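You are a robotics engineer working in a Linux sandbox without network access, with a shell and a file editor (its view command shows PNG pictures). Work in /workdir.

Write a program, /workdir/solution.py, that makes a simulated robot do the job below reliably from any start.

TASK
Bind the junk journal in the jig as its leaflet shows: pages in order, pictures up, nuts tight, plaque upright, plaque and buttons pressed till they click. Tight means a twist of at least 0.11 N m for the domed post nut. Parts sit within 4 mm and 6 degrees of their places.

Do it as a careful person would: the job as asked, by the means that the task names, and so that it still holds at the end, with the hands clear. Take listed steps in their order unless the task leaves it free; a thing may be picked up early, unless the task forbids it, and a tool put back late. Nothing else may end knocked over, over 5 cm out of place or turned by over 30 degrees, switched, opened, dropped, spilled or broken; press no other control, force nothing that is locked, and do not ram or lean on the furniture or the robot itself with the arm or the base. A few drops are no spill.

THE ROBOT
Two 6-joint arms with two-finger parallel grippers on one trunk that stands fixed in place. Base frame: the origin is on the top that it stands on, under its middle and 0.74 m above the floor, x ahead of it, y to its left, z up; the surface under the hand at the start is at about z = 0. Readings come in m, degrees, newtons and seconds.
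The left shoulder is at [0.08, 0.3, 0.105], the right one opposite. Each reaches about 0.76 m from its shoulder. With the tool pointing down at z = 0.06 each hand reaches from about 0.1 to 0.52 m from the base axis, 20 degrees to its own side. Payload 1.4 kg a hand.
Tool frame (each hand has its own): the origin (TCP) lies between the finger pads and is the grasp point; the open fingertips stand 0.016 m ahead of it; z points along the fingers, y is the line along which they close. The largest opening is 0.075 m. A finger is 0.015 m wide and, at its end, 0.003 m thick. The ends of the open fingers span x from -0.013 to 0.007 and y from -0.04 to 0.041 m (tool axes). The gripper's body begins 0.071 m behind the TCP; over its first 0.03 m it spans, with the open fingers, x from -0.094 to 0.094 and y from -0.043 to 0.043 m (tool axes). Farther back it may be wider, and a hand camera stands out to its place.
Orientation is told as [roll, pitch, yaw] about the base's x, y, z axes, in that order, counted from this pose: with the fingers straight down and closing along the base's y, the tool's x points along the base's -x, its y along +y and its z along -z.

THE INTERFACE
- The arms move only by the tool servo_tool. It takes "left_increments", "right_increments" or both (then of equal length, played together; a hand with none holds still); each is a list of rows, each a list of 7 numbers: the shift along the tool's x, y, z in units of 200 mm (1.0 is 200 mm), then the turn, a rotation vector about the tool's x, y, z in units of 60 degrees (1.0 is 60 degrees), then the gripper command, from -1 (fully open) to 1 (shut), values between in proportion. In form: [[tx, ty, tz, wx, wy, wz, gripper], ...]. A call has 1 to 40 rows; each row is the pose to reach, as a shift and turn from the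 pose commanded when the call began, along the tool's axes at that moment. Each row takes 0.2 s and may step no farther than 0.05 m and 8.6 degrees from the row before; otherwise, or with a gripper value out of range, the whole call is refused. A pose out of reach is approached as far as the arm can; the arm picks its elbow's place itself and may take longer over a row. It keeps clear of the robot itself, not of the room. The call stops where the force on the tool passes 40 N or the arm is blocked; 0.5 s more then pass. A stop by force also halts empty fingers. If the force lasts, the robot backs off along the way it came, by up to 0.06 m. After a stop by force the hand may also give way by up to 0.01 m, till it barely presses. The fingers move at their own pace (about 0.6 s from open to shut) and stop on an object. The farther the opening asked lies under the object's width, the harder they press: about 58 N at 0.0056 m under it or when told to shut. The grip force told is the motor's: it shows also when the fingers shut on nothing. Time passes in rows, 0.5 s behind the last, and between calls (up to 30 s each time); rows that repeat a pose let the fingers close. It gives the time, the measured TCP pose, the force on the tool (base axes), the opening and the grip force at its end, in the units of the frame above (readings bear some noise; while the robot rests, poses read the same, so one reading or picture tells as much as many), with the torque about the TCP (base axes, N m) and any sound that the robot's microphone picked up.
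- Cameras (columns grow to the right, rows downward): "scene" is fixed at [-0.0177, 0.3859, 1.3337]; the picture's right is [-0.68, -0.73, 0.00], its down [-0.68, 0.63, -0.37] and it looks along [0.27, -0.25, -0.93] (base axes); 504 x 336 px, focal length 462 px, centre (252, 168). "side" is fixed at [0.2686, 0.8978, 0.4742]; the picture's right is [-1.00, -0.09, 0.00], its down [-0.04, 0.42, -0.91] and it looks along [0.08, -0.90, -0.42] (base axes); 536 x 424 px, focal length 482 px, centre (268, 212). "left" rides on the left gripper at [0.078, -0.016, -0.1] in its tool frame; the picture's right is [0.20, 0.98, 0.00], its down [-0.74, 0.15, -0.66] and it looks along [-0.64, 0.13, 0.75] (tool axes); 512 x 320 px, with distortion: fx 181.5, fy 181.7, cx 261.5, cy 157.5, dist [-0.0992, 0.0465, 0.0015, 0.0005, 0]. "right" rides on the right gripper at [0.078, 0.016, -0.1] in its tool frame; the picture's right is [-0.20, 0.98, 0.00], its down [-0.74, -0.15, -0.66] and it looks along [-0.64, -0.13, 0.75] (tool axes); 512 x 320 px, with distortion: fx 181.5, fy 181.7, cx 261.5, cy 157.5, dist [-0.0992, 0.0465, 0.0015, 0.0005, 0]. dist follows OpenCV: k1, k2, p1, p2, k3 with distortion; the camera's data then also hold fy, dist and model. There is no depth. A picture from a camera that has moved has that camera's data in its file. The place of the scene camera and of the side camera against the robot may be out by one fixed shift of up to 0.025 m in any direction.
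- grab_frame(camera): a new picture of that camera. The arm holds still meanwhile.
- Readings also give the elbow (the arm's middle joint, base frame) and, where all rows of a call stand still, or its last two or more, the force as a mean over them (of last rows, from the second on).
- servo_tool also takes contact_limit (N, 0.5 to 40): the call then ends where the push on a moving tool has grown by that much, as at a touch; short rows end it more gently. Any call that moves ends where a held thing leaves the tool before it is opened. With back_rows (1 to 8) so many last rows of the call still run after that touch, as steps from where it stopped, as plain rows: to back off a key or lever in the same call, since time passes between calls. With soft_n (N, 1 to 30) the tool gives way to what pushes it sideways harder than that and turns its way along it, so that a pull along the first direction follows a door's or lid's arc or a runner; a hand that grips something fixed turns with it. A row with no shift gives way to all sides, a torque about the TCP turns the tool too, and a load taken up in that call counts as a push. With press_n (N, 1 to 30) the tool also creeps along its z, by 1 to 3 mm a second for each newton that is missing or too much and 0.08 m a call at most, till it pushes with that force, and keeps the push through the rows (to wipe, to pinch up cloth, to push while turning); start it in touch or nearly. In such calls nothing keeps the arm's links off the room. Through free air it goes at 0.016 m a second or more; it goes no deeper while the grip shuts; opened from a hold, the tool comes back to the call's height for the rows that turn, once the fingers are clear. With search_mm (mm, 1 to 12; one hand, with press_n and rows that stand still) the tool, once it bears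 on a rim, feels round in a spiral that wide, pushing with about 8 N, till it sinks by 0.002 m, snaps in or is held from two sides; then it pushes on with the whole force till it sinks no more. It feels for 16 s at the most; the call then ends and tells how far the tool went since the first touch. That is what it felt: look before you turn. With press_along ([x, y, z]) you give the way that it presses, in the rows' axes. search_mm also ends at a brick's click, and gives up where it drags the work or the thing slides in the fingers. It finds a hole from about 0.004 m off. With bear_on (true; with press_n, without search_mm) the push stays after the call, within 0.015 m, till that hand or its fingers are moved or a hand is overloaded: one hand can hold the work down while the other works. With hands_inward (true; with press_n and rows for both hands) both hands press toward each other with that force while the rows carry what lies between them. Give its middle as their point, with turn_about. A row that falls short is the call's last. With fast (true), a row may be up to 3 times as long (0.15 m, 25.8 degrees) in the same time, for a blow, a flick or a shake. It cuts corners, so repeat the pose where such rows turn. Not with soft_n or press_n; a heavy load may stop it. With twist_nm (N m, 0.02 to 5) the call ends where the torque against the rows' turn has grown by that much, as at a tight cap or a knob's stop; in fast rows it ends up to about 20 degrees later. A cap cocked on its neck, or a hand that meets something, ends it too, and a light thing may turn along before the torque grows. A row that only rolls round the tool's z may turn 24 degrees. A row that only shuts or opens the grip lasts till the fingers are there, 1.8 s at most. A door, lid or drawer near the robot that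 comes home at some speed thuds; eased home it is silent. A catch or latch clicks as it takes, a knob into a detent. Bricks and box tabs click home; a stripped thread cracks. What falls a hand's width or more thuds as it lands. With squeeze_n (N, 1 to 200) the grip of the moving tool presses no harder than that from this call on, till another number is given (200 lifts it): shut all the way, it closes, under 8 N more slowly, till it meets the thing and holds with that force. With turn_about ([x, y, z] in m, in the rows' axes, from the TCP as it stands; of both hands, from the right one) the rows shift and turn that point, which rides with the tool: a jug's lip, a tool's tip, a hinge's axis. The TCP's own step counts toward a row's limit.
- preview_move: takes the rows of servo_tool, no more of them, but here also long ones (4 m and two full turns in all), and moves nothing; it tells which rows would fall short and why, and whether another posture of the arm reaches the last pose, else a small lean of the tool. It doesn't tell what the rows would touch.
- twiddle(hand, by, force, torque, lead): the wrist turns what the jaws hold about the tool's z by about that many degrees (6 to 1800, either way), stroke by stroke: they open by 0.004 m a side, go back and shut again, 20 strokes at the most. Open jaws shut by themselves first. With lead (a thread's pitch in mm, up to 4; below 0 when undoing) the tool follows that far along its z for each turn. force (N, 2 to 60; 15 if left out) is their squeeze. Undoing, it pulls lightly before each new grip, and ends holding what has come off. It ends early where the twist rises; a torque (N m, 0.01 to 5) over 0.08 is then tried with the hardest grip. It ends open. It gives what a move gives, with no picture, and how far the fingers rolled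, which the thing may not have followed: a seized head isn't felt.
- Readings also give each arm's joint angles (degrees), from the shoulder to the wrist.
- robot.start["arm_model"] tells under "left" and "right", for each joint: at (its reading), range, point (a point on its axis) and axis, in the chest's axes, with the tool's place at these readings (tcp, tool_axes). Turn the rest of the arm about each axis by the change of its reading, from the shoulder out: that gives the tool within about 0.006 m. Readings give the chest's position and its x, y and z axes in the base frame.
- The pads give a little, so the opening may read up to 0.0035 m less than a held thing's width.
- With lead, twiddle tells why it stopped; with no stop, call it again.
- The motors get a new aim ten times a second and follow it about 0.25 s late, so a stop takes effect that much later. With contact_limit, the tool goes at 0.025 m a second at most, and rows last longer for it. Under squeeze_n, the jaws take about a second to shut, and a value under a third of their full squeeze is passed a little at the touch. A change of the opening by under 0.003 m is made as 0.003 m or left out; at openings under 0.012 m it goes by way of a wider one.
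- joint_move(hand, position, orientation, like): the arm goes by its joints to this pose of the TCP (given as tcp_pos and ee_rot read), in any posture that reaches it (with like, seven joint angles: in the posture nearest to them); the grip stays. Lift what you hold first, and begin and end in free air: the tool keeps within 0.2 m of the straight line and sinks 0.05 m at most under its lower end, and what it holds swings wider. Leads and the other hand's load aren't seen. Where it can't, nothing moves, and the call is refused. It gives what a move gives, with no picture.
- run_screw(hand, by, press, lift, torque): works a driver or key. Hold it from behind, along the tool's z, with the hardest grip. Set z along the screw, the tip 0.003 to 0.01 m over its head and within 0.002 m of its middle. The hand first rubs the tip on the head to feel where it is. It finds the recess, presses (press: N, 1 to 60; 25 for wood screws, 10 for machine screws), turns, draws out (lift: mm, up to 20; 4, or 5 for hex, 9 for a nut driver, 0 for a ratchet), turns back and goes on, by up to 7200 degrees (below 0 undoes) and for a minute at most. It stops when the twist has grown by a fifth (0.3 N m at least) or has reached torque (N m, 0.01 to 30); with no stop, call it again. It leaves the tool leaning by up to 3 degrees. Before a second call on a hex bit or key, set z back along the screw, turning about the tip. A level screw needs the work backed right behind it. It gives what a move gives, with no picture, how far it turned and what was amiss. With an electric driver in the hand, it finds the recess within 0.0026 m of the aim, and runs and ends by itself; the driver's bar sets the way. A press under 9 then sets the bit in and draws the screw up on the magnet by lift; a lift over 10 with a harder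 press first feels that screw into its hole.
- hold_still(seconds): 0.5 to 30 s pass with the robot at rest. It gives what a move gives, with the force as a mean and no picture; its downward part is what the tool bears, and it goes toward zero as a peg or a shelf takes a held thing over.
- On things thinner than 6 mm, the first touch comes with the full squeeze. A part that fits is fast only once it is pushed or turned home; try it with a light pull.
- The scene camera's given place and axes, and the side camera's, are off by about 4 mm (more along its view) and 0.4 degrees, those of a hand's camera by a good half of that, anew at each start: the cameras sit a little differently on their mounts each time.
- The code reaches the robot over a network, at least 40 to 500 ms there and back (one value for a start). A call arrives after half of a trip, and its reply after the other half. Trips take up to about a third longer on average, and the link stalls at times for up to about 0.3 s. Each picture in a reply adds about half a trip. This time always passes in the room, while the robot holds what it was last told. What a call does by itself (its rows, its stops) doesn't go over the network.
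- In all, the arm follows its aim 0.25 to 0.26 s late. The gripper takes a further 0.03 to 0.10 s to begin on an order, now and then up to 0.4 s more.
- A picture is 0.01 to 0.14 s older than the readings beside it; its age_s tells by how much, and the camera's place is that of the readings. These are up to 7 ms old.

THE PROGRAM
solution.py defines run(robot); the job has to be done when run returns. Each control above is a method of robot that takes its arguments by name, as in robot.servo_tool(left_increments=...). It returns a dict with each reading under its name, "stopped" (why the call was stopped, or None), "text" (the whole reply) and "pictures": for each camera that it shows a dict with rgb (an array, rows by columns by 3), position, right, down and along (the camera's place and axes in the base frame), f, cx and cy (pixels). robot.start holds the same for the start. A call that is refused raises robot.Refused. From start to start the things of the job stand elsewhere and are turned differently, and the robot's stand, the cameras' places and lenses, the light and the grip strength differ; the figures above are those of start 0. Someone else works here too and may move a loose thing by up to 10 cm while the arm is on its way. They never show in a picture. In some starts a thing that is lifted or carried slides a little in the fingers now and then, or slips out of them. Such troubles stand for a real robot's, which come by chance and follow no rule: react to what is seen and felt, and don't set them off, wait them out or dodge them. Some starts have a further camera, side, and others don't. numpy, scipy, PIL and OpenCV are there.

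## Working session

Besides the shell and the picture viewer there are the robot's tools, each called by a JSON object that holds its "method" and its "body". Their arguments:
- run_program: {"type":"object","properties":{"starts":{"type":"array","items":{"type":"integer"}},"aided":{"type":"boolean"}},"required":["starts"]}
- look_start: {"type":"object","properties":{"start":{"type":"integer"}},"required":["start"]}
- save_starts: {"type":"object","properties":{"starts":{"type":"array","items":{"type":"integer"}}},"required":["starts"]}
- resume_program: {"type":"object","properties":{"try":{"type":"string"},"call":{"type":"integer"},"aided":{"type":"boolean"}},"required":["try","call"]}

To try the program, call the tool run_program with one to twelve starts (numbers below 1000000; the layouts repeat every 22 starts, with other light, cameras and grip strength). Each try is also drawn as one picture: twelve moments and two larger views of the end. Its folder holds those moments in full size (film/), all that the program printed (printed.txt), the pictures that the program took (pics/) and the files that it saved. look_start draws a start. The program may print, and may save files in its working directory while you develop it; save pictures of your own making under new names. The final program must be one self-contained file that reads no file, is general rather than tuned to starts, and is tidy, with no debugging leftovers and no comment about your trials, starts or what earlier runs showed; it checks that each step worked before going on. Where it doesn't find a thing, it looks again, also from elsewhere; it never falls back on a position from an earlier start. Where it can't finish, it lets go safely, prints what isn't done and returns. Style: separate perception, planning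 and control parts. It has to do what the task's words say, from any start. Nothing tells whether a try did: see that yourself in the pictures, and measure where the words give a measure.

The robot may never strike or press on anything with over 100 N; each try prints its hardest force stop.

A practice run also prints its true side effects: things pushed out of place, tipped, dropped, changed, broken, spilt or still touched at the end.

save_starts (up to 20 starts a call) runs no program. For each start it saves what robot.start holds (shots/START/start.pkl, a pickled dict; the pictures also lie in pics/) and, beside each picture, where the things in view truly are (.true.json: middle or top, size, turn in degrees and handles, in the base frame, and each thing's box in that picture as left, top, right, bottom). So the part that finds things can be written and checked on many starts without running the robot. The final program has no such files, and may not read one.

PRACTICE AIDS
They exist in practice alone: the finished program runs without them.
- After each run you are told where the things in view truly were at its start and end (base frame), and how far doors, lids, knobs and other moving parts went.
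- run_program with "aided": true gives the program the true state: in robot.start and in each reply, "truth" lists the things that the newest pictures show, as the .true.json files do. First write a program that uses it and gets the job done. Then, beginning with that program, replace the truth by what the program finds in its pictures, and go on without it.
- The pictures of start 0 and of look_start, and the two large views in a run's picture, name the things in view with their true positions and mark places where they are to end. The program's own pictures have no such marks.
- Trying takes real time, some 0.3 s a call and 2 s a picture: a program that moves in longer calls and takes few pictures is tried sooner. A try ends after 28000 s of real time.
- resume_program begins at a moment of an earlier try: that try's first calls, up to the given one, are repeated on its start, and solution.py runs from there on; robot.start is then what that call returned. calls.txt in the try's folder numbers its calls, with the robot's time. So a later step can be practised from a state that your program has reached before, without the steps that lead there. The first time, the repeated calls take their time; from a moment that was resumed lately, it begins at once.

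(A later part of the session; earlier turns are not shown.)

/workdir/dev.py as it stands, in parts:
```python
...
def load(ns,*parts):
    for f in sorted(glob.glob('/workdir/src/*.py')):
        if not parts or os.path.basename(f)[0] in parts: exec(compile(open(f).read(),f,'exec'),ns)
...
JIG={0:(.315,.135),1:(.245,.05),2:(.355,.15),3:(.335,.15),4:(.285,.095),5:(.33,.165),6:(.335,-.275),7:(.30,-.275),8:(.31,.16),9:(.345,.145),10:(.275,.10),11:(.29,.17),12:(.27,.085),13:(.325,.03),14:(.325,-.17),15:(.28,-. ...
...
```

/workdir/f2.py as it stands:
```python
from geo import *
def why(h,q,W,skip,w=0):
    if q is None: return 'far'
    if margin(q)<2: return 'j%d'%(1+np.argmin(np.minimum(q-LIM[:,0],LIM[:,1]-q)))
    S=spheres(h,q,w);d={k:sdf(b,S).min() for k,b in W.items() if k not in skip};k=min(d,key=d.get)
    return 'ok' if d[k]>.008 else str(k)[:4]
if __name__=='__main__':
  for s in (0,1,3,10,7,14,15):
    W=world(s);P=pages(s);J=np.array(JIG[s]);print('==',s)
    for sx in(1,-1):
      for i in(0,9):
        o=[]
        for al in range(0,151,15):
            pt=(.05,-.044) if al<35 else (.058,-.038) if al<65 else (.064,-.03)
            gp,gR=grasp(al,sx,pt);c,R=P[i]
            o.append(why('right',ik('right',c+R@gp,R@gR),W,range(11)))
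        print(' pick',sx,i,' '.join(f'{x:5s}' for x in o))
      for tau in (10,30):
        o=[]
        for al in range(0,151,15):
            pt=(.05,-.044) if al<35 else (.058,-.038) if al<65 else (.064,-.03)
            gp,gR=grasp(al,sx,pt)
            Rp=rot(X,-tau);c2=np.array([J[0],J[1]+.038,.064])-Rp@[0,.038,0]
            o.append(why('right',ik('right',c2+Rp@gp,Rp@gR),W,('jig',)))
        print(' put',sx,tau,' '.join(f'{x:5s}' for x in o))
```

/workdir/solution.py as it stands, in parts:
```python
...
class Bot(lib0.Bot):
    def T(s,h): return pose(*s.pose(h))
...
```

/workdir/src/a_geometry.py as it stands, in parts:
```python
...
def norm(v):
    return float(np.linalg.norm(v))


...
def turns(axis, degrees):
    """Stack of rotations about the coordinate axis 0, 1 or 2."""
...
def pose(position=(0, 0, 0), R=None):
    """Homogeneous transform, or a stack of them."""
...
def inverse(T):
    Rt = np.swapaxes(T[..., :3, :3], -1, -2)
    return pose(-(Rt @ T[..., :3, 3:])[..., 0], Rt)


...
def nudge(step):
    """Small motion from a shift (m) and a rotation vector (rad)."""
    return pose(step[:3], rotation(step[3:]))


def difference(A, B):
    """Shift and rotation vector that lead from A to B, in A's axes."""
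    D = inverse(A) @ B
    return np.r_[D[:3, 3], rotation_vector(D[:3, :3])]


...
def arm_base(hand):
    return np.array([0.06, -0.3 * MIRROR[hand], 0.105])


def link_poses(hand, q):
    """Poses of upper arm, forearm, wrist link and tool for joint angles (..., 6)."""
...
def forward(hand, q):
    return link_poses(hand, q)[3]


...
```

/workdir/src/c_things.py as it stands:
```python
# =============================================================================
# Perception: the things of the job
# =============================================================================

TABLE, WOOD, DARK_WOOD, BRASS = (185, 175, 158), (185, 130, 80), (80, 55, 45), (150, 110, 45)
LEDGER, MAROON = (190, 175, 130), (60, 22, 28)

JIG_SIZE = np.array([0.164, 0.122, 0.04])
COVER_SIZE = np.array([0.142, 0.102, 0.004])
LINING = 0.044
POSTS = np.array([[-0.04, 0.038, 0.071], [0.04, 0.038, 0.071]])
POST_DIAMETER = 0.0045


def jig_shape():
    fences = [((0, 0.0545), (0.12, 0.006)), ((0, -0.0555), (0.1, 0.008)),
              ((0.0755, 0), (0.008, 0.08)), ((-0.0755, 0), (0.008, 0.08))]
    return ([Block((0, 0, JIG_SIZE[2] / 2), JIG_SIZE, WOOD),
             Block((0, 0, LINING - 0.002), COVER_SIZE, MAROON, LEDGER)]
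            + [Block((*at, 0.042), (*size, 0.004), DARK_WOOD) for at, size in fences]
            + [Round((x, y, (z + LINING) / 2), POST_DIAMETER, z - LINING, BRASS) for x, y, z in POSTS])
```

```bash
cd /workdir && cat lib0.py t2.py t3.py dry.py mont.py zoom.py; ls runs /tmp/*.pkl v | head -120
```

```text
import numpy as np, pickle, cv2, time
from scipy.spatial.transform import Rotation as Rot
np.set_printoptions(precision=4,suppress=True,linewidth=160)
R0=np.diag([-1.,1,-1])
X,Y,Z=np.eye(3)
def rpy2R(rpy): return Rot.from_euler('xyz',rpy,degrees=True).as_matrix()@R0
def R2rpy(R): return Rot.from_matrix(R@R0.T).as_euler('xyz',degrees=True)
def rv(v): return Rot.from_rotvec(v).as_matrix()
def vr(R): return Rot.from_matrix(R).as_rotvec()
def rot(ax,deg): return rv(np.array(ax,float)/np.linalg.norm(ax)*np.radians(deg))
def unit(v): v=np.array(v,float); return v/np.linalg.norm(v)
def frame(z,y):
    z=unit(z);y=unit(np.array(y,float)-np.dot(y,z)*z);return np.stack([np.cross(y,z),y,z],1)
RH=np.array([[0,0,1.],[0,1,0],[-1,0,0]])
SG={'left':-1,'right':1}
LIM=np.array([[-148,173],[-88,118],[2,175],[-88,88],[2,178],[-118,118]],float)
L1=.264;L2=np.hypot(.245,.06);A2=np.degrees(np.arctan2(.06,.245))
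def fk(side,q,full=False):
    s=SG[side];R1=rot(Z,s*q[0]);p=np.array([.06,-.3*s,.105])+R1@[.02,0,0];P=[p]
    R=R1@rot(Y,q[1]);p=p+R@[0,0,L1];P.append(p)
    R=R@rot(Y,q[2]-90);p=p+R@[.245,0,.06];P.append(p)
    R=R@rot(Y,q[3]);p=p+R@[.074,0,0];P.append(p)
    R=R@rot(Z,-s*(q[4]-90))@rot(X,s*q[5])@RH
    p=p+R@[.044,0,.1662]
    return (p,R,np.array(P)) if full else (p,R)
def ik(side,p,R):
    s=SG[side];W=p-R@[.044,0,.1662]-[.06,-.3*s,.105]
    a=np.degrees(np.arctan2(W[1],W[0]));M=rot(Z,-a)@R@RH.T
    pit,yw,rl=Rot.from_matrix(M).as_euler('YZX',degrees=True)
    r=np.hypot(W[0],W[1])-.02-.074*np.cos(np.radians(pit));h=W[2]+.074*np.sin(np.radians(pit))
    D=np.hypot(r,h);c=(D*D-L1*L1-L2*L2)/(2*L1*L2)
    if abs(c)>1: return None
    b=np.arccos(c);q2=np.degrees(np.arctan2(r,h)-np.arctan2(L2*np.sin(b),L1+L2*np.cos(b)))
    q3=np.degrees(b)+A2
    q4=(pit-q2-q3+90+180)%360-180
    return np.array([s*a,q2,q3,q4,90-s*yw,s*rl])
def margin(q): return -99 if q is None else float(np.min(np.minimum(q-LIM[:,0],LIM[:,1]-q)))
CAM={'left':(np.array([.078,-.016,-.1]),np.array([[.2,.98,0],[-.74,.15,-.66],[-.64,.13,.75]]).T),
     'right':(np.array([.078,.016,-.1]),np.array([[-.2,.98,0],[-.74,-.15,-.66],[-.64,-.13,.75]]).T)}
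class Bot:
    def __init__(s,robot):
        s.r=robot;s.st=robot.start;s.g={'left':-1,'right':-1};s.log=[];s.n=0
    def pose(s,h): return np.array(s.st[h+'_tcp_pos']),rpy2R(s.st[h+'_ee_rot'])
    def q(s,h): return np.array(s.st[h+'_joint angles'])[[0,1,3,4,5,6]]
    def rows(s,h,rows,**kw):
        s.st=s.r.servo_tool(**{h+'_increments':[[float(x) for x in r] for r in rows]},**kw)
        if s.st['stopped']: print('STOP',h,s.st['stopped'])
        return s.st
    def path(s,h,poses,**kw):
        p0,Rr=s.pose(h)
        rows=[list(Rr.T@(p-p0)/.2)+list(np.degrees(vr(Rr.T@R))/60)+[s.g[h]] for p,R in poses]
        return s.rows(h,rows,**kw)
    def line(s,h,p,R=None,step=.03,ang=7,**kw):
        p0,Rr=s.pose(h);R=Rr if R is None else R;p=np.array(p,float)
        w=vr(Rr.T@R);n=int(min(40,max(1,np.ceil(np.linalg.norm(p-p0)/step),np.ceil(np.degrees(np.linalg.norm(w))/ang))))
        return s.path(h,[(p0+(p-p0)*t,Rr@rv(w*t)) for t in np.arange(1,n+1)/n],**kw)
    def jline(s,h,p,R):
        q0=s.q(h);q1=ik(h,np.array(p,float),R);assert margin(q1)>0,q1
        n=2
        while 1:
            P=[fk(h,q0+(q1-q0)*t) for t in np.arange(n+1)/n]
            if all(np.linalg.norm(a[0]-b[0])<.04 and np.linalg.norm(vr(a[1].T@b[1]))<np.radians(7.5) for a,b in zip(P,P[1:])):break
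            n+=1
        for i in range(1,n+1,36): s.path(h,P[i:i+36])
    def grip(s,h,w,**kw):
        s.g[h]=float(np.clip(1-2*w/.075,-1,1));return s.rows(h,[[0]*6+[s.g[h]]]*2,**kw)
    def pic(s,c,tag=''):
        d=s.r.grab_frame(camera=c);p=d['pictures'][c]
        s.log.append(dict(cam=c,tag=tag,pic=p,st={k:v for k,v in {**s.st,**d}.items() if k not in('pictures','text')}))
        cv2.imwrite(f'my{s.n:03d}_{c}_{tag}.png',p['rgb'][...,::-1]);s.n+=1
        return p
    def save(s): pickle.dump(s.log,open('log.pkl','wb'))
    def show(s,h,tag=''):
        print(tag,h,s.st[h+'_tcp_pos'],s.st[h+'_ee_rot'],'F',s.st[h+'_wrist_force'],'T',s.st[h+'_wrist_torque'],'o',s.st[h+'_opening'],s.st[h+'_gripper_force'],'q',s.q(h),'t',s.st['time_s'])
def campose(h,c,target,up):
    """tool pose that puts the camera at c looking at target, picture-down toward `up`"""
    z=unit(np.array(target)-c);y=unit(np.array(up,float)-np.dot(up,z)*z);Rc=np.stack([np.cross(y,z),y,z],1)
    t,Rt=CAM[h];Rt=Rot.from_matrix(Rt).as_matrix();R=Rc@Rt.T
    return np.array(c)-R@t,R
def look(h,c,target,minz=.03,off=24,q0=None,prefer=None):
    """joint-feasible tool pose with camera at c and target `off` deg above the optical axis"""
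    c=np.array(c,float);d=unit(np.array(target)-c);t,Rt=CAM[h];Rt=Rot.from_matrix(Rt).as_matrix()
    dt=Rt@[0,-np.sin(np.radians(off)),np.cos(np.radians(off))]
    Rb=Rot.align_vectors([d],[dt])[0].as_matrix();best=None
    for a in range(0,360,5):
        R=rot(d,a)@Rb;p=c-R@t;q=ik(h,p,R);m=margin(q)
        if m<4: continue
        pts=np.array([[0,.04,.016],[0,-.04,.016],[-.094,.045,-.05],[-.094,-.045,-.05],[.095,0,-.1]])@R.T+p
        if pts[:,2].min()<minz: continue
        sc=min(m,20)-abs(q[5])*.1
        if best is None or sc>best[0]: best=(sc,p,R,q)
    return best and best[1:3]
def cam_of(p): return np.array(p['position'],float),Rot.from_matrix(np.stack([p['right'],p['down'],p['along']],1)).as_matrix()
def project(p,P,pose=None):
    c,R=pose or cam_of(p);d=(np.asarray(P,float)-c)@R;x=d[...,0]/d[...,2];y=d[...,1]/d[...,2]
    if 'dist' in p:
        k1,k2,p1,p2,k3=p['dist'];r2=x*x+y*y;g=1+k1*r2+k2*r2*r2
        x,y=x*g+2*p1*x*y+p2*(r2+2*x*x),y*g+p1*(r2+2*y*y)+2*p2*x*y
    return np.stack([p['cx']+p['f']*x,p['cy']+p.get('fy',p['f'])*y],-1)
import dev,pickle,time;dev.load(globals())
out={};ims=[];lab=[]
for s in (0,1,7,14):
    L=pickle.load(open(f'runs/006_start{s}/log.pkl','rb'));J=pose([*dev.JIG[s],0]);t=time.time();ms=[]
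    for i,l in enumerate(L):
        h=l['cam'];q=np.array(l['st'][h+'_joint angles'])[[0,1,3,4,5,6]]
        v=View(l['pic'],hiding=placed(forward(h,q),hand_balls(h,0)[:-1]))
        f=Fit([v],jig_shape(),J,camera_freedoms(v,J,.012,3),behind=TABLE).search(4000)
        f=Fit([v],jig_shape(),f.T,camera_freedoms(v,J,.006,2),behind=TABLE).search(800)
        out[s,i]=(h,q,l['cmd'],J@inverse(f.T)@v.T,v.told,f.match);ms.append(f.match)
        if i%11==0: ims.append(dev.draw(f));lab.append(f'{s} {i} {f.match:.2f}')
    print(s,time.time()-t,np.round(ms,2))
pickle.dump(out,open('/tmp/poses.pkl','wb'));dev.sheet(ims,'v/a.png',4,(450,330),lab)
import dev,pickle,time;dev.load(globals())
out=pickle.load(open('/tmp/poses.pkl','rb'));V=[]
for s in (0,1,7,14):
    L=pickle.load(open(f'runs/006_start{s}/log.pkl','rb'));J=pose([*dev.JIG[s],0])
    for i,l in enumerate(L):
        h,q,c,T,_,m=out[s,i]
        if (s,h)!=(1,'right'): V.append(View(l['pic'],inverse(J)@T,placed(inverse(J)@forward(h,q),hand_balls(h,0)[:-1])))
names='bx by bz H lx l0 l1 rx r0 r1 ey e0 e1 fz px py pz pd cx cy'.split()
p=np.array([.082,.061,.04,0,.06,.0515,.0595,.05,.0515,.0595,.04,.0715,.0795,.044,.04,.038,.071,.0045,.071,.051])
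def shape(p):
    bx,by,bz,H,lx,l0,l1,rx,r0,r1,ey,e0,e1,fz,px,py,pz,pd,cx,cy=p
    fences=[((0,(l0+l1)/2),(2*lx,l1-l0)),((0,-(r0+r1)/2),(2*rx,r1-r0)),(((e0+e1)/2,0),(e1-e0,2*ey)),((-(e0+e1)/2,0),(e1-e0,2*ey))]
    return ([Block((0,0,(bz+H)/2),(2*bx,2*by,bz-H),WOOD),Block((0,0,(LINING+bz)/2),(2*cx,2*cy,LINING-bz),MAROON,LEDGER)]
      +[Block((*at,(fz+bz)/2),(*size,fz-bz),DARK_WOOD) for at,size in fences]+[Round((x,py,(pz+LINING)/2),pd,pz-LINING,BRASS) for x in(-px,px)])
def movept(e,S0,S1):
    o=np.zeros_like(e.local)
    for n,(a,b) in enumerate(zip(S0,S1)):
        m=e.owner==n;o[m]=(e.local[m]-a.T[:3,3])/a.half*b.half+b.T[:3,3]
    return o
I=np.eye(4)
for it in range(7):
    S=shape(p);A=np.eye(len(p))*1e6;b=np.zeros(len(p));ms=[];A[-2,-2]=1e14
    Sd=[shape(p+1e-5*e) for e in np.eye(len(p))]
    for v in V:
        f=Fit([v],S,I,camera_freedoms(v,I,.01,3),behind=TABLE).refine((2,1.5));v.T=inverse(f.T)@v.T;ms.append(f.match)
        f=Fit([v],S,I,camera_freedoms(v,I,.01,3),behind=TABLE);f.find_edges(3);e=f.edges[0];uv,Jc=f.pixels(e)
        off,like=e.measure(uv,2.5 if it<3 else 1.5);w=like**2/(1+(off/1.2)**2)
        Jc=np.einsum('nik,ni->nk',Jc,e.normal);Jp=np.stack([((v.project(movept(e,S,s))-uv)*e.normal).sum(1)/1e-5 for s in Sd],1)
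        Hc=np.linalg.inv(Jc.T@(w[:,None]*Jc)+np.eye(6));B=Jp.T@(w[:,None]*Jc)
        A+=Jp.T@(w[:,None]*Jp)-B@Hc@B.T;b+=Jp.T@(w*off)-B@Hc@(Jc.T@(w*off))
    p=p+1.3*np.linalg.solve(A,b)
    if it%2==0:print(np.mean(ms).round(3),' '.join(f'{n}={x*1000:.1f}' for n,x in zip(names,p)))
acc=0;W=0
for v in V:
    if v.eye[2]>.17:
        im,ok,P=v.plan(pose([0,0,.044]),(.11,.075),.0003);ok=ok&~hidden(v.eye,P,v.hiding);acc=acc+im*ok[...,None];W=W+ok
im=(acc/np.maximum(W,1)[...,None])[::-1,::-1,::-1].astype(np.uint8);cv2.imwrite('v/a.png',im)
import sys,pickle,os,importlib.util,numpy as np
sys.path.insert(0,'/workdir')
from lib0 import *
class Fake:
    class Refused(Exception):pass
    def __init__(s,n): s.start=pickle.load(open(f'/workdir/shots/{n}/start.pkl','rb'));s.st=dict(s.start)
    def servo_tool(s,**k):
        s.st=dict(s.st)
        for h in('left','right'):
            r=k.get(h+'_increments')
            if not r: continue
            p,R=np.array(s.st[h+'_tcp_pos']),rpy2R(s.st[h+'_ee_rot'])
            for w in r:
                p1=p+R@np.array(w[:3])*.2;R1=R@rv(np.radians(np.array(w[3:6])*60));q=ik(h,p1,R1)
                if margin(q)<0: print('  UNREACH',h,p1,q)
            s.st[h+'_tcp_pos']=list(np.round(p1,4).tolist());s.st[h+'_ee_rot']=np.round(R2rpy(R1),2).tolist();s.st[h+'_joint angles']=np.insert(q,2,0)
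        return s.st
    def grab_frame(s,camera): return {'pictures':{camera:s.start['pictures'][camera]}}
    def joint_move(s,**k): return s.st
    def hold_still(s,seconds): return s.st
D='/tmp/dry_start'+sys.argv[1];os.makedirs(D,exist_ok=True);os.chdir(D)
import solution;solution.run(Fake(sys.argv[1]))
import sys,cv2,numpy as np
# usage: mont.py out cols scale files...
out=sys.argv[1];cols=int(sys.argv[2]);s=float(sys.argv[3]);fs=sys.argv[4:]
ims=[]
for f in fs:
    crop=None
    if '@' in f:
        f,c=f.split('@');crop=[int(x) for x in c.split(',')]
    im=cv2.imread(f)
    if im is None: continue
    if crop: im=im[crop[1]:crop[3],crop[0]:crop[2]]
    im=cv2.resize(im,None,fx=s,fy=s,interpolation=cv2.INTER_CUBIC if s>=1 else cv2.INTER_AREA)
    lab='/'.join(f.split('/')[-3:]).replace('pics/','').replace('.png','')
    cv2.putText(im,lab[-30:],(3,12),0,0.4,(0,0,0),3);cv2.putText(im,lab[-30:],(3,12),0,0.4,(0,255,255),1)
    ims.append(im)
h=max(i.shape[0] for i in ims);w=max(i.shape[1] for i in ims)
rows=(len(ims)+cols-1)//cols
M=np.zeros((rows*h,cols*w,3),np.uint8)
for k,i in enumerate(ims): M[k//cols*h:k//cols*h+i.shape[0],k%cols*w:k%cols*w+i.shape[1]]=i
cv2.imwrite(out,M)
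import sys,cv2,numpy as np
# zoom.py out cols scale file@x0,y0,x1,y1 ... (ticks give source pixel coordinates)
def zoom(f,s):
    f,c=f.split('@');x0,y0,x1,y1=[int(x) for x in c.split(',')]
    im=cv2.resize(cv2.imread(f)[y0:y1,x0:x1],None,fx=s,fy=s,interpolation=cv2.INTER_CUBIC)
    st=10 if s>=4 else 20
    for x in range(-(-x0//st)*st,x1,st):
        u=int((x-x0+.5)*s)
        if x%(2*st)==0: cv2.putText(im,str(x),(u-12,11),0,.4,(255,255,0),1)
        for y in range(-(-y0//st)*st,y1,st): cv2.circle(im,(u,int((y-y0+.5)*s)),1,(255,255,0),-1)
    for y in range(-(-y0//(2*st))*2*st,y1,2*st): cv2.putText(im,str(y),(0,int((y-y0+.5)*s)+4),0,.4,(255,255,0),1)
    return im
ims=[zoom(f,float(sys.argv[3])) for f in sys.argv[4:]];cols=int(sys.argv[2])
h=max(i.shape[0] for i in ims);w=max(i.shape[1] for i in ims);rows=-(-len(ims)//cols)
M=np.zeros((rows*h,cols*w,3),np.uint8)
for k,i in enumerate(ims): M[k//cols*h:k//cols*h+i.shape[0],k%cols*w:k%cols*w+i.shape[1]]=i
cv2.imwrite(sys.argv[1],M)
/tmp/poses.pkl

runs:
002_start1
004_start0
005_start0
006_start0
006_start1
006_start14
006_start7

v:
a.png
b.png
c.png
```

View /workdir/start0/pics/000_scene.png

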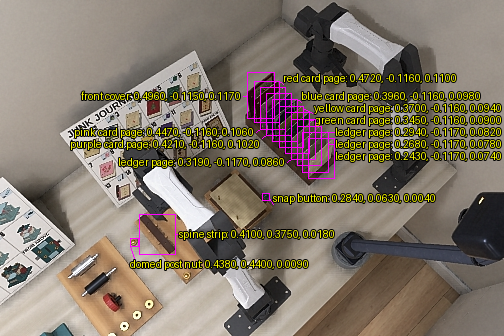

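View /workdir/start0/pics/000_side.png

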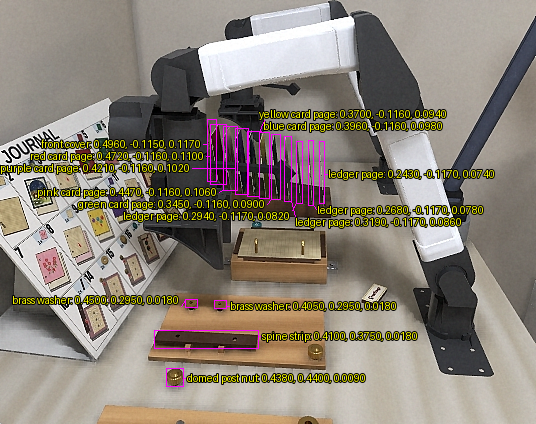

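```bash
cd /workdir && cat geo.py f3.py; time python f3.py | head -70
```

```text
from lib0 import *
import json
JIG={0:(.315,.135),1:(.245,.05),2:(.355,.15),3:(.335,.15),4:(.285,.095),5:(.33,.165),28:(.335,-.275),7:(.30,-.275),8:(.31,.16),9:(.345,.145),10:(.275,.10),11:(.29,.17),12:(.27,.085),13:(.325,.03),14:(.325,-.17),15:(.28,-.255),16:(.34,.05),17:(.315,.145),18:(.29,.135),19:(.33,.04),20:(.275,.085),21:(.29,.15)}
def truth(s): return json.load(open(f'/workdir/shots/{s}/pics/000_scene.true.json'))['things']
def pages(s):
    T=[t for t in truth(s) if 'page' in t['name'] or 'cover' in t['name']];T.sort(key=lambda t:t['centre'][2])
    out=[]
    for t in T:
        R=rot(Z,t['yaw']+90)@rot(Y,-84);out.append((np.array(t['centre']),R))
    return out
def spheres(h,q,w=0.0):
    p,R,P=fk(h,q,True);S=[]
    for sg in(-1,1):
        for x,t,z,r in[(-.002,.0,.011,.005),(-.012,.0,-.005,.006),(0,0,-.01,.006),(-.03,.003,-.025,.008),(-.003,.004,-.03,.009),(-.055,.006,-.043,.01),(-.005,.01,-.05,.014),(-.03,.01,-.05,.014),(-.083,.008,-.05,.012)]:
            S.append((*(p+R@[x,sg*(w/2+t),z]),r))
        for x in(-.075,-.04,-.005): S.append((*(p+R@[x,sg*.024,-.083]),.019))
    for x,y,z,r in[(-.044,0,-.11,.032),(-.044,0,-.14,.031),(-.044,0,-.17,.033),(-.083,0,-.105,.018),(0,0,-.122,.009),(.03,0,-.12,.009),(.055,0,-.117,.009),(.086,SG[h]*.016,-.11,.019)]: S.append((*(p+R@[x,y,z]),r))
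    s=SG[h];Rp=rot(Z,s*q[0])@rot(Y,q[1]+q[2]-90+q[3])
    S.append((*(P[3]+Rp@[0,0,.07]),.04));S.append((*P[2],.04));S.append((*((P[2]+P[3])/2+Rp@[0,0,.02]),.035))
    Rf=rot(Z,s*q[0])@rot(Y,q[1]+q[2]-90)
    for t in np.linspace(.0,.21,7):S.append((*(P[1]+Rf@[t,0,.06]),.033))
    for t in np.linspace(.0,1,8):S.append((*(P[0]+t*(P[1]-P[0])),.04))
    return np.array(S)
def sdf(box,S):
    c,R,h=box;d=np.abs((S[:,:3]-c)@R)-h
    return np.linalg.norm(np.maximum(d,0),axis=1)+np.minimum(d.max(1),0)-S[:,3]
def world(s):
    J=np.array(JIG[s]);P=pages(s);I=np.eye(3)
    Ry=rot(Z,[t for t in truth(s) if 'cover' in t['name']][0]['yaw']+90)
    c=(P[0][0]+P[-1][0])/2
    W=dict(table=(np.array([0,0,-.5]),I,np.array([5,5,.5])),wall=(np.array([0,J[1]-.58-.5,0]),I,np.array([5,.5,5])),
      jig=(np.array([*J,.022]),I,np.array([.082,.061,.022])),
      rack=(np.array([c[0],c[1],-.005]),Ry@rot(Y,-8.9),np.array([.155,.06,.052])),
      leaf=(np.array([J[0]+.21,J[1]+.06,0])+rot(Y,-55)@[.17,0,-.05],rot(Y,-55),np.array([.17,.22,.05])),
      pole=(np.array([0,0,.4]),I,np.array([.05,.05,.4])))
    for i,(c,R) in enumerate(P): W[i]=(c,R,np.array([.068,.048,.001]))
    return W
def clear(h,q,W,skip=(),w=0):
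    if margin(q)<2: return -1
    S=spheres(h,q,w);return min(sdf(b,S).min() for k,b in W.items() if k not in skip)
def grasp(al,sx,pt):
    a=np.radians(al);z=np.array([-np.sin(a),np.cos(a),0]);x=sx*np.array([np.cos(a),np.sin(a),0])
    return np.array([*pt,0]),np.stack([x,np.cross(z,x),z],1)
from geo import *
from f2 import why
ch={'ok':'#','far':' ','j4':'4','j6':'6','j5':'5','j3':'3','j2':'2','j1':'1'}
def c1(x): return ch.get(x,'x')
def gpt(al):
    return (.05,-.044) if al<35 else (.058,-.038) if al<65 else (.064,-.03) if al<85 else (.064,0) if al<95 else (.064,.03) if al<115 else (.058,.038) if al<145 else (.05,.044)
print('pick alpha 0..180 step 10; best of sx. R slot0, R slot6, R slot10 | L slot 0,6,10')
for s in JIG:
    W=world(s);P=pages(s);o=''
    for h in('right','left'):
        for i in(0,6,10):
            for al in range(0,181,10):
                r=[]
                for sx in(1,-1):
                    gp,gR=grasp(al,sx,gpt(al));c,R=P[i]
                    r.append(why(h,ik(h,c+R@gp,R@gR),W,range(11))=='ok')
                o+='.+-#'[r[0]+2*r[1]]
            o+='|'
    print(f'{s:2d}',o)
print('place alpha -180..180 step 10 (0 from right, -90 from near side, 180 from left); R tilt5, L tilt5, L tilt15')
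for s in JIG:
    W=world(s);J=np.array(JIG[s]);o=''
    for h,tau in(('right',5),('left',5),('left',15)):
        for al in range(-270,90,10):
            r=[]
            for sx in(1,-1):
                a=np.radians(al);d=np.array([np.sin(a),-np.cos(a)]);pt=d/max(abs(d[0])/.063,abs(d[1])/.043)
                gp,gR=grasp(al,sx,pt);Rp=rot(np.cross(Z,gR[:,2]),tau)
                c2=np.array([J[0],J[1]+.038,.068])-Rp@[0,.038,0]
                r.append(why(h,ik(h,c2+Rp@gp,Rp@gR),W,('jig',),.015)=='ok')
            o+='.+-#'[r[0]+2*r[1]] if al%90 or any(r) else ':'
        o+='|'
    print(f'{s:2d}',o)
pick alpha 0..180 step 10; best of sx. R slot0, R slot6, R slot10 | L slot 0,6,10
 0 .########-.........|.######+...........|..+................|...........++++++++|.............++++++|...............++++|
 1 ........#-.........|...................|...................|............+++++++|..............+++++|...............++++|
 2 .+######--.........|.+######+..........|..+++..............|...........++++++++|.............++++++|...............++++|
 3 ......+##-.........|...................|...................|...........++++++++|............+++++++|.............++++++|
 4 .---------.........|--#####--..........|-######+...........|...........++++++..|..............-#+++|..................+|
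 5 .....+###-.........|...................|...................|...........++++++++|...........++++++++|............+++++++|
28 .........++++++++..|..........+++++++++|...........++++++++|...................|...................|...................|
 7 .........++++++#++.|..........+#######.|............-#####.|...................|...................|...................|
 8 ...++#####.........|...................|...................|..........+++++++++|...........++++++++|............+++++++|
 9 ....------.........|---------..........|---####............|..........+++#+++..|.............-###++|................-++|
10 ...++#####.........|...................|...................|..........+++++++++|...........+++++++.|............+++++++|
11 ....#####-.........|...+###+...........|...................|...........++++++++|............+++++++|.............++++++|
12 ..+######-.........|..+#####...........|...................|...........++++++..|.............+++++.|...............++++|
13 ......----.........|...++###...........|...................|...........++++++++|............++++++.|..............+++++|
14 .........+++#####+.|..........-#######.|............--####.|.................++|.................++|..................+|
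15 .........+++######.|...........#######.|.............-####.|...................|...................|...................|
16 .####-----.........|.########..........|.######+...........|...........++++++++|..............++++.|.................++|
17 ..+#####--.........|.+######+..........|..+##+.............|...........++++++++|............+++++++|...............++++|
18 .+######--.........|.#######+..........|.+##++.............|..........+++++++++|............+++++++|..............+++++|
19 ..++#####-.........|..+#####+..........|...................|...........++++++++|.............+++++.|...............++++|
20 .......-#-.........|...................|...................|...........++++++++|............+++++++|.............++++++|
21 .....-----.........|..+#####+..........|...................|..........+++++++++|............+++++++|.............++++++|
place alpha -180..180 step 10 (0 from right, -90 from near side, 180 from left); R tilt5, L tilt5, L tilt15
 0 :........:........:.---....:........|:........:+++.....:-.......:........|:.......+++++....----......:........|
 1 :........:........:........:..-.....|:.......++........:........:........|:.....+++++.......:........:........|
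 2 :........:........:###++...:........|:........:+++.....---......:........|:........+++++...----......:........|
 3 :........:........:---#++..:........|:........:+++.....--.......:........|:........+++++...-----.....:........|
 4 :........:........:..-.....:........|:........+++......:........:........|:......+++++......:........:........|
 5 :........:........:---++...:........|:........:.++.....--.......:........|:........+++++....----.....:........|
28 :........:........:........:........|:.....#########++.:........:........|:......########++.:........:........|
 7 :........:........:........:........|:.....########++..:........:........|:.....+#######++..:........:........|
 8 :........:........:..--++..:........|:........:.++.....:........:........|:........+++++...----......:........|
 9 :........:........:-+......:........|:........:+++.....--.......:........|:........+++++...----......:........|
10 :........:........:........:........|:........+++......:........:........|:......+++++......:........:........|
11 :........:........:...-++..:........|:........:.++.....:........:........|:........+++++...-:........:........|
12 :........:........:........:........|:........++.......:........:........|:......+++++......:........:........|
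13 :........:........:........:........|:.......+#+.......:........:........|:......+++##+..----........:........|
14 :........:.......+:........:........|:.....+########++.:........:........|:.....++#######++.:........:........|
15 :........:........:........:........|:....+#######++...:........:........|:.....+######++...:........:........|
16 :........:........+........:........|:.......++++.....-#........:........|:......++++#++.--#-........:........|
17 :........:........:.--++...:........|:........:+++.....:-.......:........|:........++++....----......:........|
18 :........:........:..-.....:........|:........:++......:........:........|:.......+++++.....:........:........|
19 :........:........:-.......:........|:.......+#++....--+-.......:........|:......+++##+..--#--.......:........|
20 :........:........:........:........|:........++.......:........:........|:......+++++......:........:........|
21 :........:........:....+...:........|:........:.+......:........:........|:........++++.....:........:........|
real	0m2.309s
user	0m2.377s
sys	0m0.058s
```

```bash
cd /workdir && python - <<'E'
import re
s=open('src/c_things.py').read()
s=s.replace("JIG_SIZE = np.array([0.164, 0.122, 0.04])","JIG_SIZE = np.array([0.1628, 0.1226, 0.04])")
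s=s.replace("""    fences = [((0, 0.0545), (0.12, 0.006)), ((0, -0.0555), (0.1, 0.008)),
              ((0.0755, 0), (0.008, 0.08)), ((-0.0755, 0), (0.008, 0.08))]""","""    fences = [((0, 0.0554), (0.12, 0.0086)), ((0, -0.0554), (0.12, 0.0086)),
              ((0.0754, 0), (0.0086, 0.08)), ((-0.0754, 0), (0.0086, 0.08))]""")
open('src/c_things.py','w').write(s)
E
time python t2.py | cut -c1-200
cat > t4.py <<'E'
import dev,pickle,time;dev.load(globals())
out=pickle.load(open('/tmp/poses.pkl','rb'))
# mass model: point masses
def axes_points(h,q):
    s=MIRROR[h];u,f,w,t=link_poses(h,q)
    r5=w@pose([WRIST_LINK,0,0],turns(2,-s*(q[...,4]-90)))
    A=np.stack([np.broadcast_to(s*Z,u[...,:3,0].shape),u[...,:3,1],f[...,:3,1],w[...,:3,1],-s*w[...,:3,2],s*r5[...,:3,0]],-2)
    P=np.stack([np.broadcast_to(arm_base(h),u[...,:3,0].shape),u[...,:3,3],f[...,:3,3],w[...,:3,3],r5[...,:3,3],r5[...,:3,3]],-2)
    return A,P,(u,f,w,t)
def grav(h,q):
    A,P,(u,f,w,t)=axes_points(h,q);tau=np.zeros(q.shape)
    for T,c,m,n in((u,[0,0,.13],1.47,2),(f,[.12,0,.055],.98,3),(w,[.06,0,.05],.47,4),(t,[-.044,0,-.16],.4,5),(t,[-.03,0,-.09],.6,6)):
        p=T[...,:3,:3]@np.array(c)+T[...,:3,3]
        tau[...,:n]+=(np.cross(p[...,None,:]-P,[0,0,-9.81*m])*A).sum(-1)[...,:n]
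    return tau
if __name__=='__main__':
  for s in (0,1,7,14):
    D={h:[out[s,i] for i in range(44) if out[s,i][0]==h] for h in HANDS}
    for h in HANDS:
        q=np.array([d[1] for d in D[h]]);c=np.array([d[2] for d in D[h]]);Tt=np.array([d[3] for d in D[h]]);told=np.array([d[4] for d in D[h]])
        M=inverse(forward(h,q))@told;M0=M[0];g=grav(h,q);dirn=np.sign(np.diff(np.vstack([c[:1],c]),axis=0))
        for name,use in(('off',(1,0,0,0)),('off+g',(1,1,0,0)),('off+g+sg',(1,1,1,0)),('all',(1,1,1,1))):
            def res(x):
                dq=x[:6]+use[1]*x[6:12]*g+use[2]*x[12:18]*np.tanh(g/.05)+use[3]*x[18:24]*dirn
                P=nudge(x[24:30]*[.01,.01,.01,.0175,.0175,.0175])@forward(h,q+dq)@M0@nudge(x[30:36]*[.002,.002,.002,.004,.004,.004])
                Jc=pose([*dev.JIG[s],.044])
                e=np.array([difference(Jc,a@inverse(b)@Jc) for a,b in zip(P,Tt)])
                return np.r_[(e*[1000,1000,1000,100,100,100]).ravel(),x[:24]/3,x[24:27]/1,x[27:30]/.2,x[30:]]
            r=least_squares(res,np.zeros(36),loss='soft_l1');e=res(r.x)[:6*len(q)].reshape(-1,6)
            print(s,h,name,'mm',np.median(np.linalg.norm(e[:,:3],axis=1)).round(2),'deg',(np.median(np.linalg.norm(e[:,3:],axis=1))*.573).round(2),'' if name!='all' else '\n  '+'\n  '.join(str(r.x[k:k+6].round(2)) for k in range(0,36,6)))
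E
python t4.py
```

```text
0 10.53689455986023 [0.54 0.55 0.48 0.53 0.58 0.59 0.57 0.57 0.47 0.47 0.62 0.53 0.51 0.55 0.58 0.59 0.58 0.52 0.53 0.57 0.58 0.64 0.6  0.51 0.5  0.51 0.55 0.57 0.6  0.46 0.5  0.56 0.61
 0.54 0.59 0.57 0.54 0.45 0.58 0.53 0.5  0.59 0.57 0.56]
1 9.786182641983032 [0.61 0.61 0.6  0.55 0.56 0.58 0.57 0.57 0.63 0.62 0.63 0.6  0.54 0.54 0.55 0.63 0.55 0.55 0.66 0.6  0.55 0.57 0.35 0.41 0.48 0.47 0.42 0.46 0.42 0.39 0.45 0.48 0.46
 0.43 0.44 0.42 0.46 0.57 0.42 0.41 0.41 0.43 0.42 0.43]
7 10.029999256134033 [0.54 0.6  0.64 0.59 0.54 0.51 0.61 0.54 0.63 0.55 0.54 0.62 0.55 0.55 0.54 0.61 0.56 0.55 0.64 0.62 0.53 0.61 0.55 0.49 0.53 0.51 0.51 0.55 0.49 0.54 0.56 0.43 0.46
 0.49 0.53 0.46 0.5  0.45 0.39 0.52 0.53 0.49 0.53 0.53]
14 9.990285873413086 [0.46 0.51 0.56 0.54 0.53 0.55 0.52 0.56 0.56 0.45 0.57 0.46 0.5  0.49 0.55 0.48 0.53 0.53 0.5  0.53 0.54 0.48 0.52 0.52 0.48 0.53 0.48 0.5  0.53 0.45 0.49 0.47 0.51
 0.54 0.47 0.59 0.54 0.44 0.53 0.43 0.51 0.5  0.53 0.58]
0 left off mm 0.91 deg 0.4 
0 left off+g mm 0.77 deg 0.42 
0 left off+g+sg mm 0.72 deg 0.37 
0 left all mm 0.45 deg 0.35 
  [ 0.3  -0.35  0.12 -0.66  1.42  1.66]
  [ 0.    0.01 -0.11  0.23 -0.15 -0.03]
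  [-0.    0.19  0.12  0.06  0.1   0.01]
  [-0.09 -0.01 -0.02 -0.06  0.01  0.02]
  [-0.9  -0.58 -0.28  0.03 -0.21  0.01]
  [-0.49 -0.49  0.6  -1.63  0.11  0.19]
0 right off mm 0.93 deg 0.28 
0 right off+g mm 0.89 deg 0.25 
0 right off+g+sg mm 0.76 deg 0.24 
0 right all mm 0.75 deg 0.26 
  [-0.05  0.28  0.05 -0.01 -0.15 -0.31]
  [-0.    0.01  0.08  0.16 -0.26  0.16]
  [ 0.    0.28  0.05 -0.01  0.15  0.18]
  [-0.04 -0.04  0.02 -0.01  0.03  0.01]
  [-0.15 -0.62 -0.07 -0.14 -0.84 -0.01]
  [-0.12 -0.03 -0.65 -0.63  0.27  0.25]
1 left off mm 0.85 deg 0.26 
1 left off+g mm 0.7 deg 0.28 
1 left off+g+sg mm 0.72 deg 0.28 
1 left all mm 0.69 deg 0.27 
  [-0.51  0.06 -0.2   1.04 -0.7   2.42]
  [-0.    0.05  0.12  0.3  -0.44 -0.37]
  [-0.    0.06 -0.2  -0.13  0.17  0.07]
  [-0.1  -0.04 -0.01  0.   -0.07  0.06]
  [ 3.01  1.13 -0.4   0.03 -0.85 -0.01]
  [ 0.13 -0.78 -0.18  0.04 -0.   -0.09]
1 right off mm 0.93 deg 0.42 
1 right off+g mm 0.97 deg 0.35 
1 right off+g+sg mm 0.99 deg 0.33 
1 right all mm 0.78 deg 0.32 
  [-0.37  0.02 -0.6   1.19 -0.6   0.5 ]
  [-0.    0.02  0.2   0.15  0.67 -0.04]
  [ 0.    0.02 -0.6   1.23  0.05  0.18]
  [-0.1  -0.09 -0.04 -0.03  0.02 -0.11]
  [ 3.42  0.69 -0.52 -0.1  -0.62  0.02]
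  [ 0.08 -0.17 -0.35 -0.66  0.61  0.49]
7 left off mm 1.33 deg 0.3 
7 left off+g mm 1.34 deg 0.3 
7 left off+g+sg mm 1.38 deg 0.28 
7 left all mm 0.7 deg 0.25 
  [ 0.28  0.53 -0.09 -0.29  0.41 -0.12]
  [-0.   -0.01  0.01  0.38  0.91  0.1 ]
  [-0.    0.53 -0.09 -0.29  0.03  0.19]
  [-0.12 -0.06 -0.03 -0.06  0.01  0.05]
  [-2.   -1.35 -0.18  0.11 -0.77  0.01]
  [-1.19  0.11 -0.03 -1.37 -0.28  0.02]
7 right off mm 0.97 deg 0.35 
7 right off+g mm 0.98 deg 0.34 
7 right off+g+sg mm 0.92 deg 0.32 
7 right all mm 0.71 deg 0.33 
  [-0.19 -0.61 -0.17  2.07 -0.41 -1.31]
  [-0.    0.03  0.14  0.59  0.14 -0.02]
  [ 0.    0.44 -0.17  0.15  0.06 -0.15]
  [-0.18 -0.01 -0.02  0.02 -0.03  0.04]
  [-0.81 -1.43 -0.27 -0.15 -0.34 -0.02]
  [ 0.67  0.31 -2.21  0.11  1.14  0.46]
14 left off mm 1.37 deg 0.35 
14 left off+g mm 1.37 deg 0.33 
14 left off+g+sg mm 1.41 deg 0.31 
14 left all mm 0.77 deg 0.28 
  [-0.05  0.28 -0.08 -1.63 -0.11  1.03]
  [-0.   -0.    0.03  0.34 -0.2   0.17]
  [ 0.    0.28 -0.08 -1.63  0.17 -0.06]
  [-0.15  0.    0.02  0.01 -0.06 -0.1 ]
  [-0.66 -0.83 -0.02  0.15 -0.49  0.01]
  [-0.59  0.01  0.73 -1.17 -0.32 -0.14]
14 right off mm 0.65 deg 0.38 
14 right off+g mm 0.65 deg 0.37 
14 right off+g+sg mm 0.58 deg 0.35 
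14 right all mm 0.49 deg 0.35 
  [-0.03  0.03 -0.23 -3.73  0.2   1.01]
  [-0.    0.    0.14  0.06 -0.43  0.21]
  [ 0.    0.02 -0.23  0.77  0.13  0.04]
  [-0.12 -0.02 -0.01 -0.   -0.05 -0.02]
  [-0.57 -1.1   0.11 -0.1  -0.23 -0.01]
  [ 0.06 -0.18 -3.52 -0.75  0.22  0.18]
real	0m40.859s
user	0m42.056s
sys	0m2.827s
```

```bash
cd /workdir && cat > t5.py <<'E'
from t4 import *
def rvs(R): return Rotation.from_matrix(R).as_rotvec()
for s in (0,1,7,14):
    D={h:[out[s,i] for i in range(44) if out[s,i][0]==h] for h in HANDS};A={}
    for h in HANDS:
        q=np.array([d[1] for d in D[h]]);c=np.array([d[2] for d in D[h]]);Tt=np.array([d[3] for d in D[h]]);told=np.array([d[4] for d in D[h]])
        M=inverse(forward(h,q))@told;A[h]=(q,M[0],grav(h,q),np.sign(np.diff(np.vstack([c[:1],c]),axis=0)),Tt,c)
    Jc=pose([*dev.JIG[s],.044])
    for tilt in(.001,3):
        def res(x,full=False):
            o=[];E=[]
            for k,h in enumerate(HANDS):
                q,M0,g,dirn,Tt,c=A[h];p=x[6+30*k:36+30*k]
                dq=p[:6]+p[6:12]*g+p[12:18]*np.tanh(g/.05)+p[18:24]*dirn
                P=forward(h,q+dq)@M0@nudge(p[24:]*[.002,.002,.002,.004,.004,.004])
                Dm=inverse(Jc@nudge(x[:6]*[.001,.001,.001,.0175,.0175,.0175]))@P@inverse(Tt)@Jc
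                e=np.c_[Dm[:,:3,3]*1000,rvs(Dm[:,:3,:3])*100];E.append(e)
                o+=[e.ravel(),p[:6]/2,p[6:12]/.3,p[12:18]/.5,p[18:24]/.2,p[24:]]
            return E if full else np.concatenate(o+[x[:2]/100,x[2:5]/tilt,x[5:6]])
        r=least_squares(res,np.zeros(66),loss='soft_l1');E=res(r.x,True)
        print(s,tilt,'cost',round(r.cost,1),'jig',r.x[:6].round(2),[(np.median(np.linalg.norm(e[:,:3],axis=1)).round(2),(np.median(np.linalg.norm(e[:,3:],axis=1))*.573).round(2)) for e in E])
    for k,h in enumerate(HANDS):
        print('  ',h,*[r.x[6+30*k+j:12+30*k+j].round(2) for j in range(0,30,6)])
    if s==0:
        print('cmd-read',*[(A[h][5]-A[h][0]).std(0).round(2) for h in HANDS],*[((A[h][5]-A[h][0])*A[h][3]).mean(0).round(2) for h in HANDS],*[((A[h][5]-A[h][0])).mean(0).round(2) for h in HANDS])
E
python t5.py
```

```text
0 0.001 cost 36.8 jig [ 8.65  3.33  0.    0.    0.   -0.52] [(np.float64(0.5), np.float64(0.39)), (np.float64(0.95), np.float64(0.48))]
0 3 cost 25.3 jig [ 6.45  3.28 -1.37  0.32  0.93 -0.64] [(np.float64(0.46), np.float64(0.33)), (np.float64(0.72), np.float64(0.25))]
   left [ 0.97  0.3   0.02 -0.58  1.44  1.69] [-0.    0.02 -0.08  0.15  0.14  0.  ] [0.   0.18 0.   0.12 0.12 0.06] [-0.09  0.   -0.02 -0.07 -0.02  0.01] [-0.57 -0.57  0.52 -1.95  0.3   0.33]
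   right [-0.68  0.29 -0.    0.2  -0.25 -0.26] [ 0.    0.01  0.09  0.06 -0.04  0.  ] [-0.    0.02 -0.    0.01  0.11  0.09] [-0.04 -0.03  0.02 -0.01  0.04 -0.  ] [-0.13  0.1  -0.64 -0.52  0.23  0.22]
cmd-read [0.42 0.52 0.64 0.49 0.61 0.53] [0.25 0.77 0.79 0.6  0.52 0.49] [0.29 0.41 0.51 0.37 0.5  0.42] [0.23 0.72 0.52 0.48 0.48 0.45] [-0.09  0.14 -0.01 -0.01 -0.08 -0.02] [ 0.04 -0.2  -0.17  0.08 -0.02  0.17]
1 0.001 cost 49.9 jig [-28.97 -10.51   0.     0.     0.    -0.36] [(np.float64(0.99), np.float64(0.41)), (np.float64(1.08), np.float64(0.31))]
1 3 cost 32.8 jig [-33.74 -11.93   1.08  -0.04   1.21  -0.55] [(np.float64(0.69), np.float64(0.27)), (np.float64(0.66), np.float64(0.34))]
   left [ 0.1   0.    0.09  1.23 -0.85  2.52] [-0.    0.06  0.05  0.23  0.   -0.  ] [-0.    0.    0.01 -0.11  0.12  0.01] [-0.08 -0.03 -0.02 -0.01 -0.05  0.04] [ 0.21 -0.42 -0.45 -0.05 -0.01 -0.18]
   right [-0.93 -0.61  0.79  2.08 -0.83  0.57] [-0.    0.08  0.03  0.1   0.16  0.  ] [ 0.   -0.04  0.05  0.09  0.19  0.16] [-0.09 -0.06 -0.02 -0.03  0.   -0.1 ] [-0.04  0.57 -0.92 -0.7   0.64  0.62]
7 0.001 cost 39.4 jig [ 9.99  8.07  0.   -0.    0.   -1.3 ] [(np.float64(0.97), np.float64(0.5)), (np.float64(0.84), np.float64(0.42))]
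7 3 cost 26.8 jig [ 7.88  9.99 -2.18  0.05  1.12 -1.12] [(np.float64(0.69), np.float64(0.24)), (np.float64(0.75), np.float64(0.34))]
   left [ 1.44  0.64  0.02 -0.28  0.33  0.04] [-0.    0.02  0.02  0.23  0.06  0.  ] [-0.    0.04  0.   -0.02  0.11  0.12] [-0.12 -0.05 -0.01 -0.04 -0.    0.03] [-1.18  0.4  -0.31 -1.58 -0.27  0.01]
   right [-1.18  0.46 -0.3   2.24 -0.49 -1.16] [ 0.    0.04  0.12  0.44  0.12 -0.  ] [-0.    0.04 -0.02  0.19  0.19 -0.03] [-0.18 -0.01 -0.02 -0.01 -0.07  0.02] [ 0.6   0.09 -2.32 -0.42  0.95  0.36]
14 0.001 cost 37.0 jig [ 6.72  9.29 -0.   -0.    0.   -0.25] [(np.float64(0.94), np.float64(0.39)), (np.float64(0.61), np.float64(0.39))]
14 3 cost 29.5 jig [ 5.1  10.09 -2.67 -0.05  0.75 -0.11] [(np.float64(0.83), np.float64(0.22)), (np.float64(0.55), np.float64(0.3))]
   left [-0.03  0.15  0.09 -2.86 -0.23  1.03] [-0.    0.02  0.04  0.11  0.01  0.  ] [ 0.    0.01  0.01 -0.1   0.18 -0.02] [-0.15  0.    0.02 -0.   -0.04 -0.07] [-0.6   0.29  0.48 -1.17 -0.3  -0.17]
   right [-0.15  0.4  -0.53 -2.49  0.17  1.05] [-0.    0.    0.08  0.07  0.02  0.  ] [ 0.    0.02 -0.03  0.06  0.13  0.08] [-0.12 -0.01 -0.01 -0.02 -0.05 -0.  ] [ 0.03 -0.21 -3.6  -0.91  0.24  0.25]
```

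```bash
cd /workdir && cat >> t5.py <<'E'
    for k,h in enumerate(HANDS):
        Tt=A[h][4];d=Tt[:,:3,3]-Jc[:3,3];az=np.degrees(np.arctan2(d[:,1],d[:,0]));el=np.degrees(np.arcsin(d[:,2]/np.linalg.norm(d,axis=1)))
        ALL=globals().setdefault('ALL',[]);ALL+=list(np.c_[az,el,E[k][:,3:]*.573+r.x[3:6]*[1,1,0],E[k][:,:3]])
ALL=np.array(ALL)
for a in range(-180,180,45):
    for lo,hi in((0,55),(55,90)):
        m=(ALL[:,0]>=a)&(ALL[:,0]<a+45)&(ALL[:,1]>lo)&(ALL[:,1]<=hi)
        if m.any():print(a,lo,m.sum(),np.median(ALL[m,2:],0).round(2))
E
python t5.py | tail -16
```

```text
   right [-0.15  0.4  -0.53 -2.49  0.17  1.05] [-0.    0.    0.08  0.07  0.02  0.  ] [ 0.    0.02 -0.03  0.06  0.13  0.08] [-0.12 -0.01 -0.01 -0.02 -0.05 -0.  ] [ 0.03 -0.21 -3.6  -0.91  0.24  0.25]
-180 0 12 [-0.19  0.85 -0.05  0.18  0.22 -0.02]
-180 55 18 [ 0.1   0.67 -0.1   0.09 -0.11  0.  ]
-135 0 13 [ 0.03  1.04  0.04  0.02 -0.2   0.13]
-135 55 13 [-0.    0.83 -0.04 -0.1   0.13 -0.03]
-90 0 3 [-0.03  0.96 -0.01  0.08 -0.01  0.22]
-90 55 9 [ 0.06  1.22 -0.    0.24 -0.15 -0.05]
-45 0 1 [-0.13  0.9   0.08 -1.31  0.28 -0.32]
-45 55 3 [ 0.14  1.3   0.06  0.22  0.3  -0.05]
0 55 3 [-0.19  1.05 -0.05 -0.11  0.19 -0.51]
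45 0 14 [ 0.02  0.98 -0.   -0.08  0.14 -0.  ]
45 55 12 [ 0.    1.11 -0.02 -0.08 -0.34  0.26]
90 0 17 [-0.16  1.17 -0.04 -0.11  0.06 -0.39]
90 55 8 [ 0.04  0.96  0.04 -0.01  0.08 -0.13]
135 0 24 [0.08 1.05 0.05 0.1  0.13 0.17]
135 55 26 [ 0.28  1.03  0.05 -0.07 -0.01  0.04]
```

```bash
cd /workdir && ls runs/006_start0 | head -8; python mont.py v/a.png 4 0.9 $(ls runs/006_start0/my0*.png | sed -n '1~3p' | head -16)
```

```text
calls.txt
film
film.png
log.pkl
my000_left_cal.png
my001_left_cal.png
my002_left_cal.png
my003_left_cal.png
```

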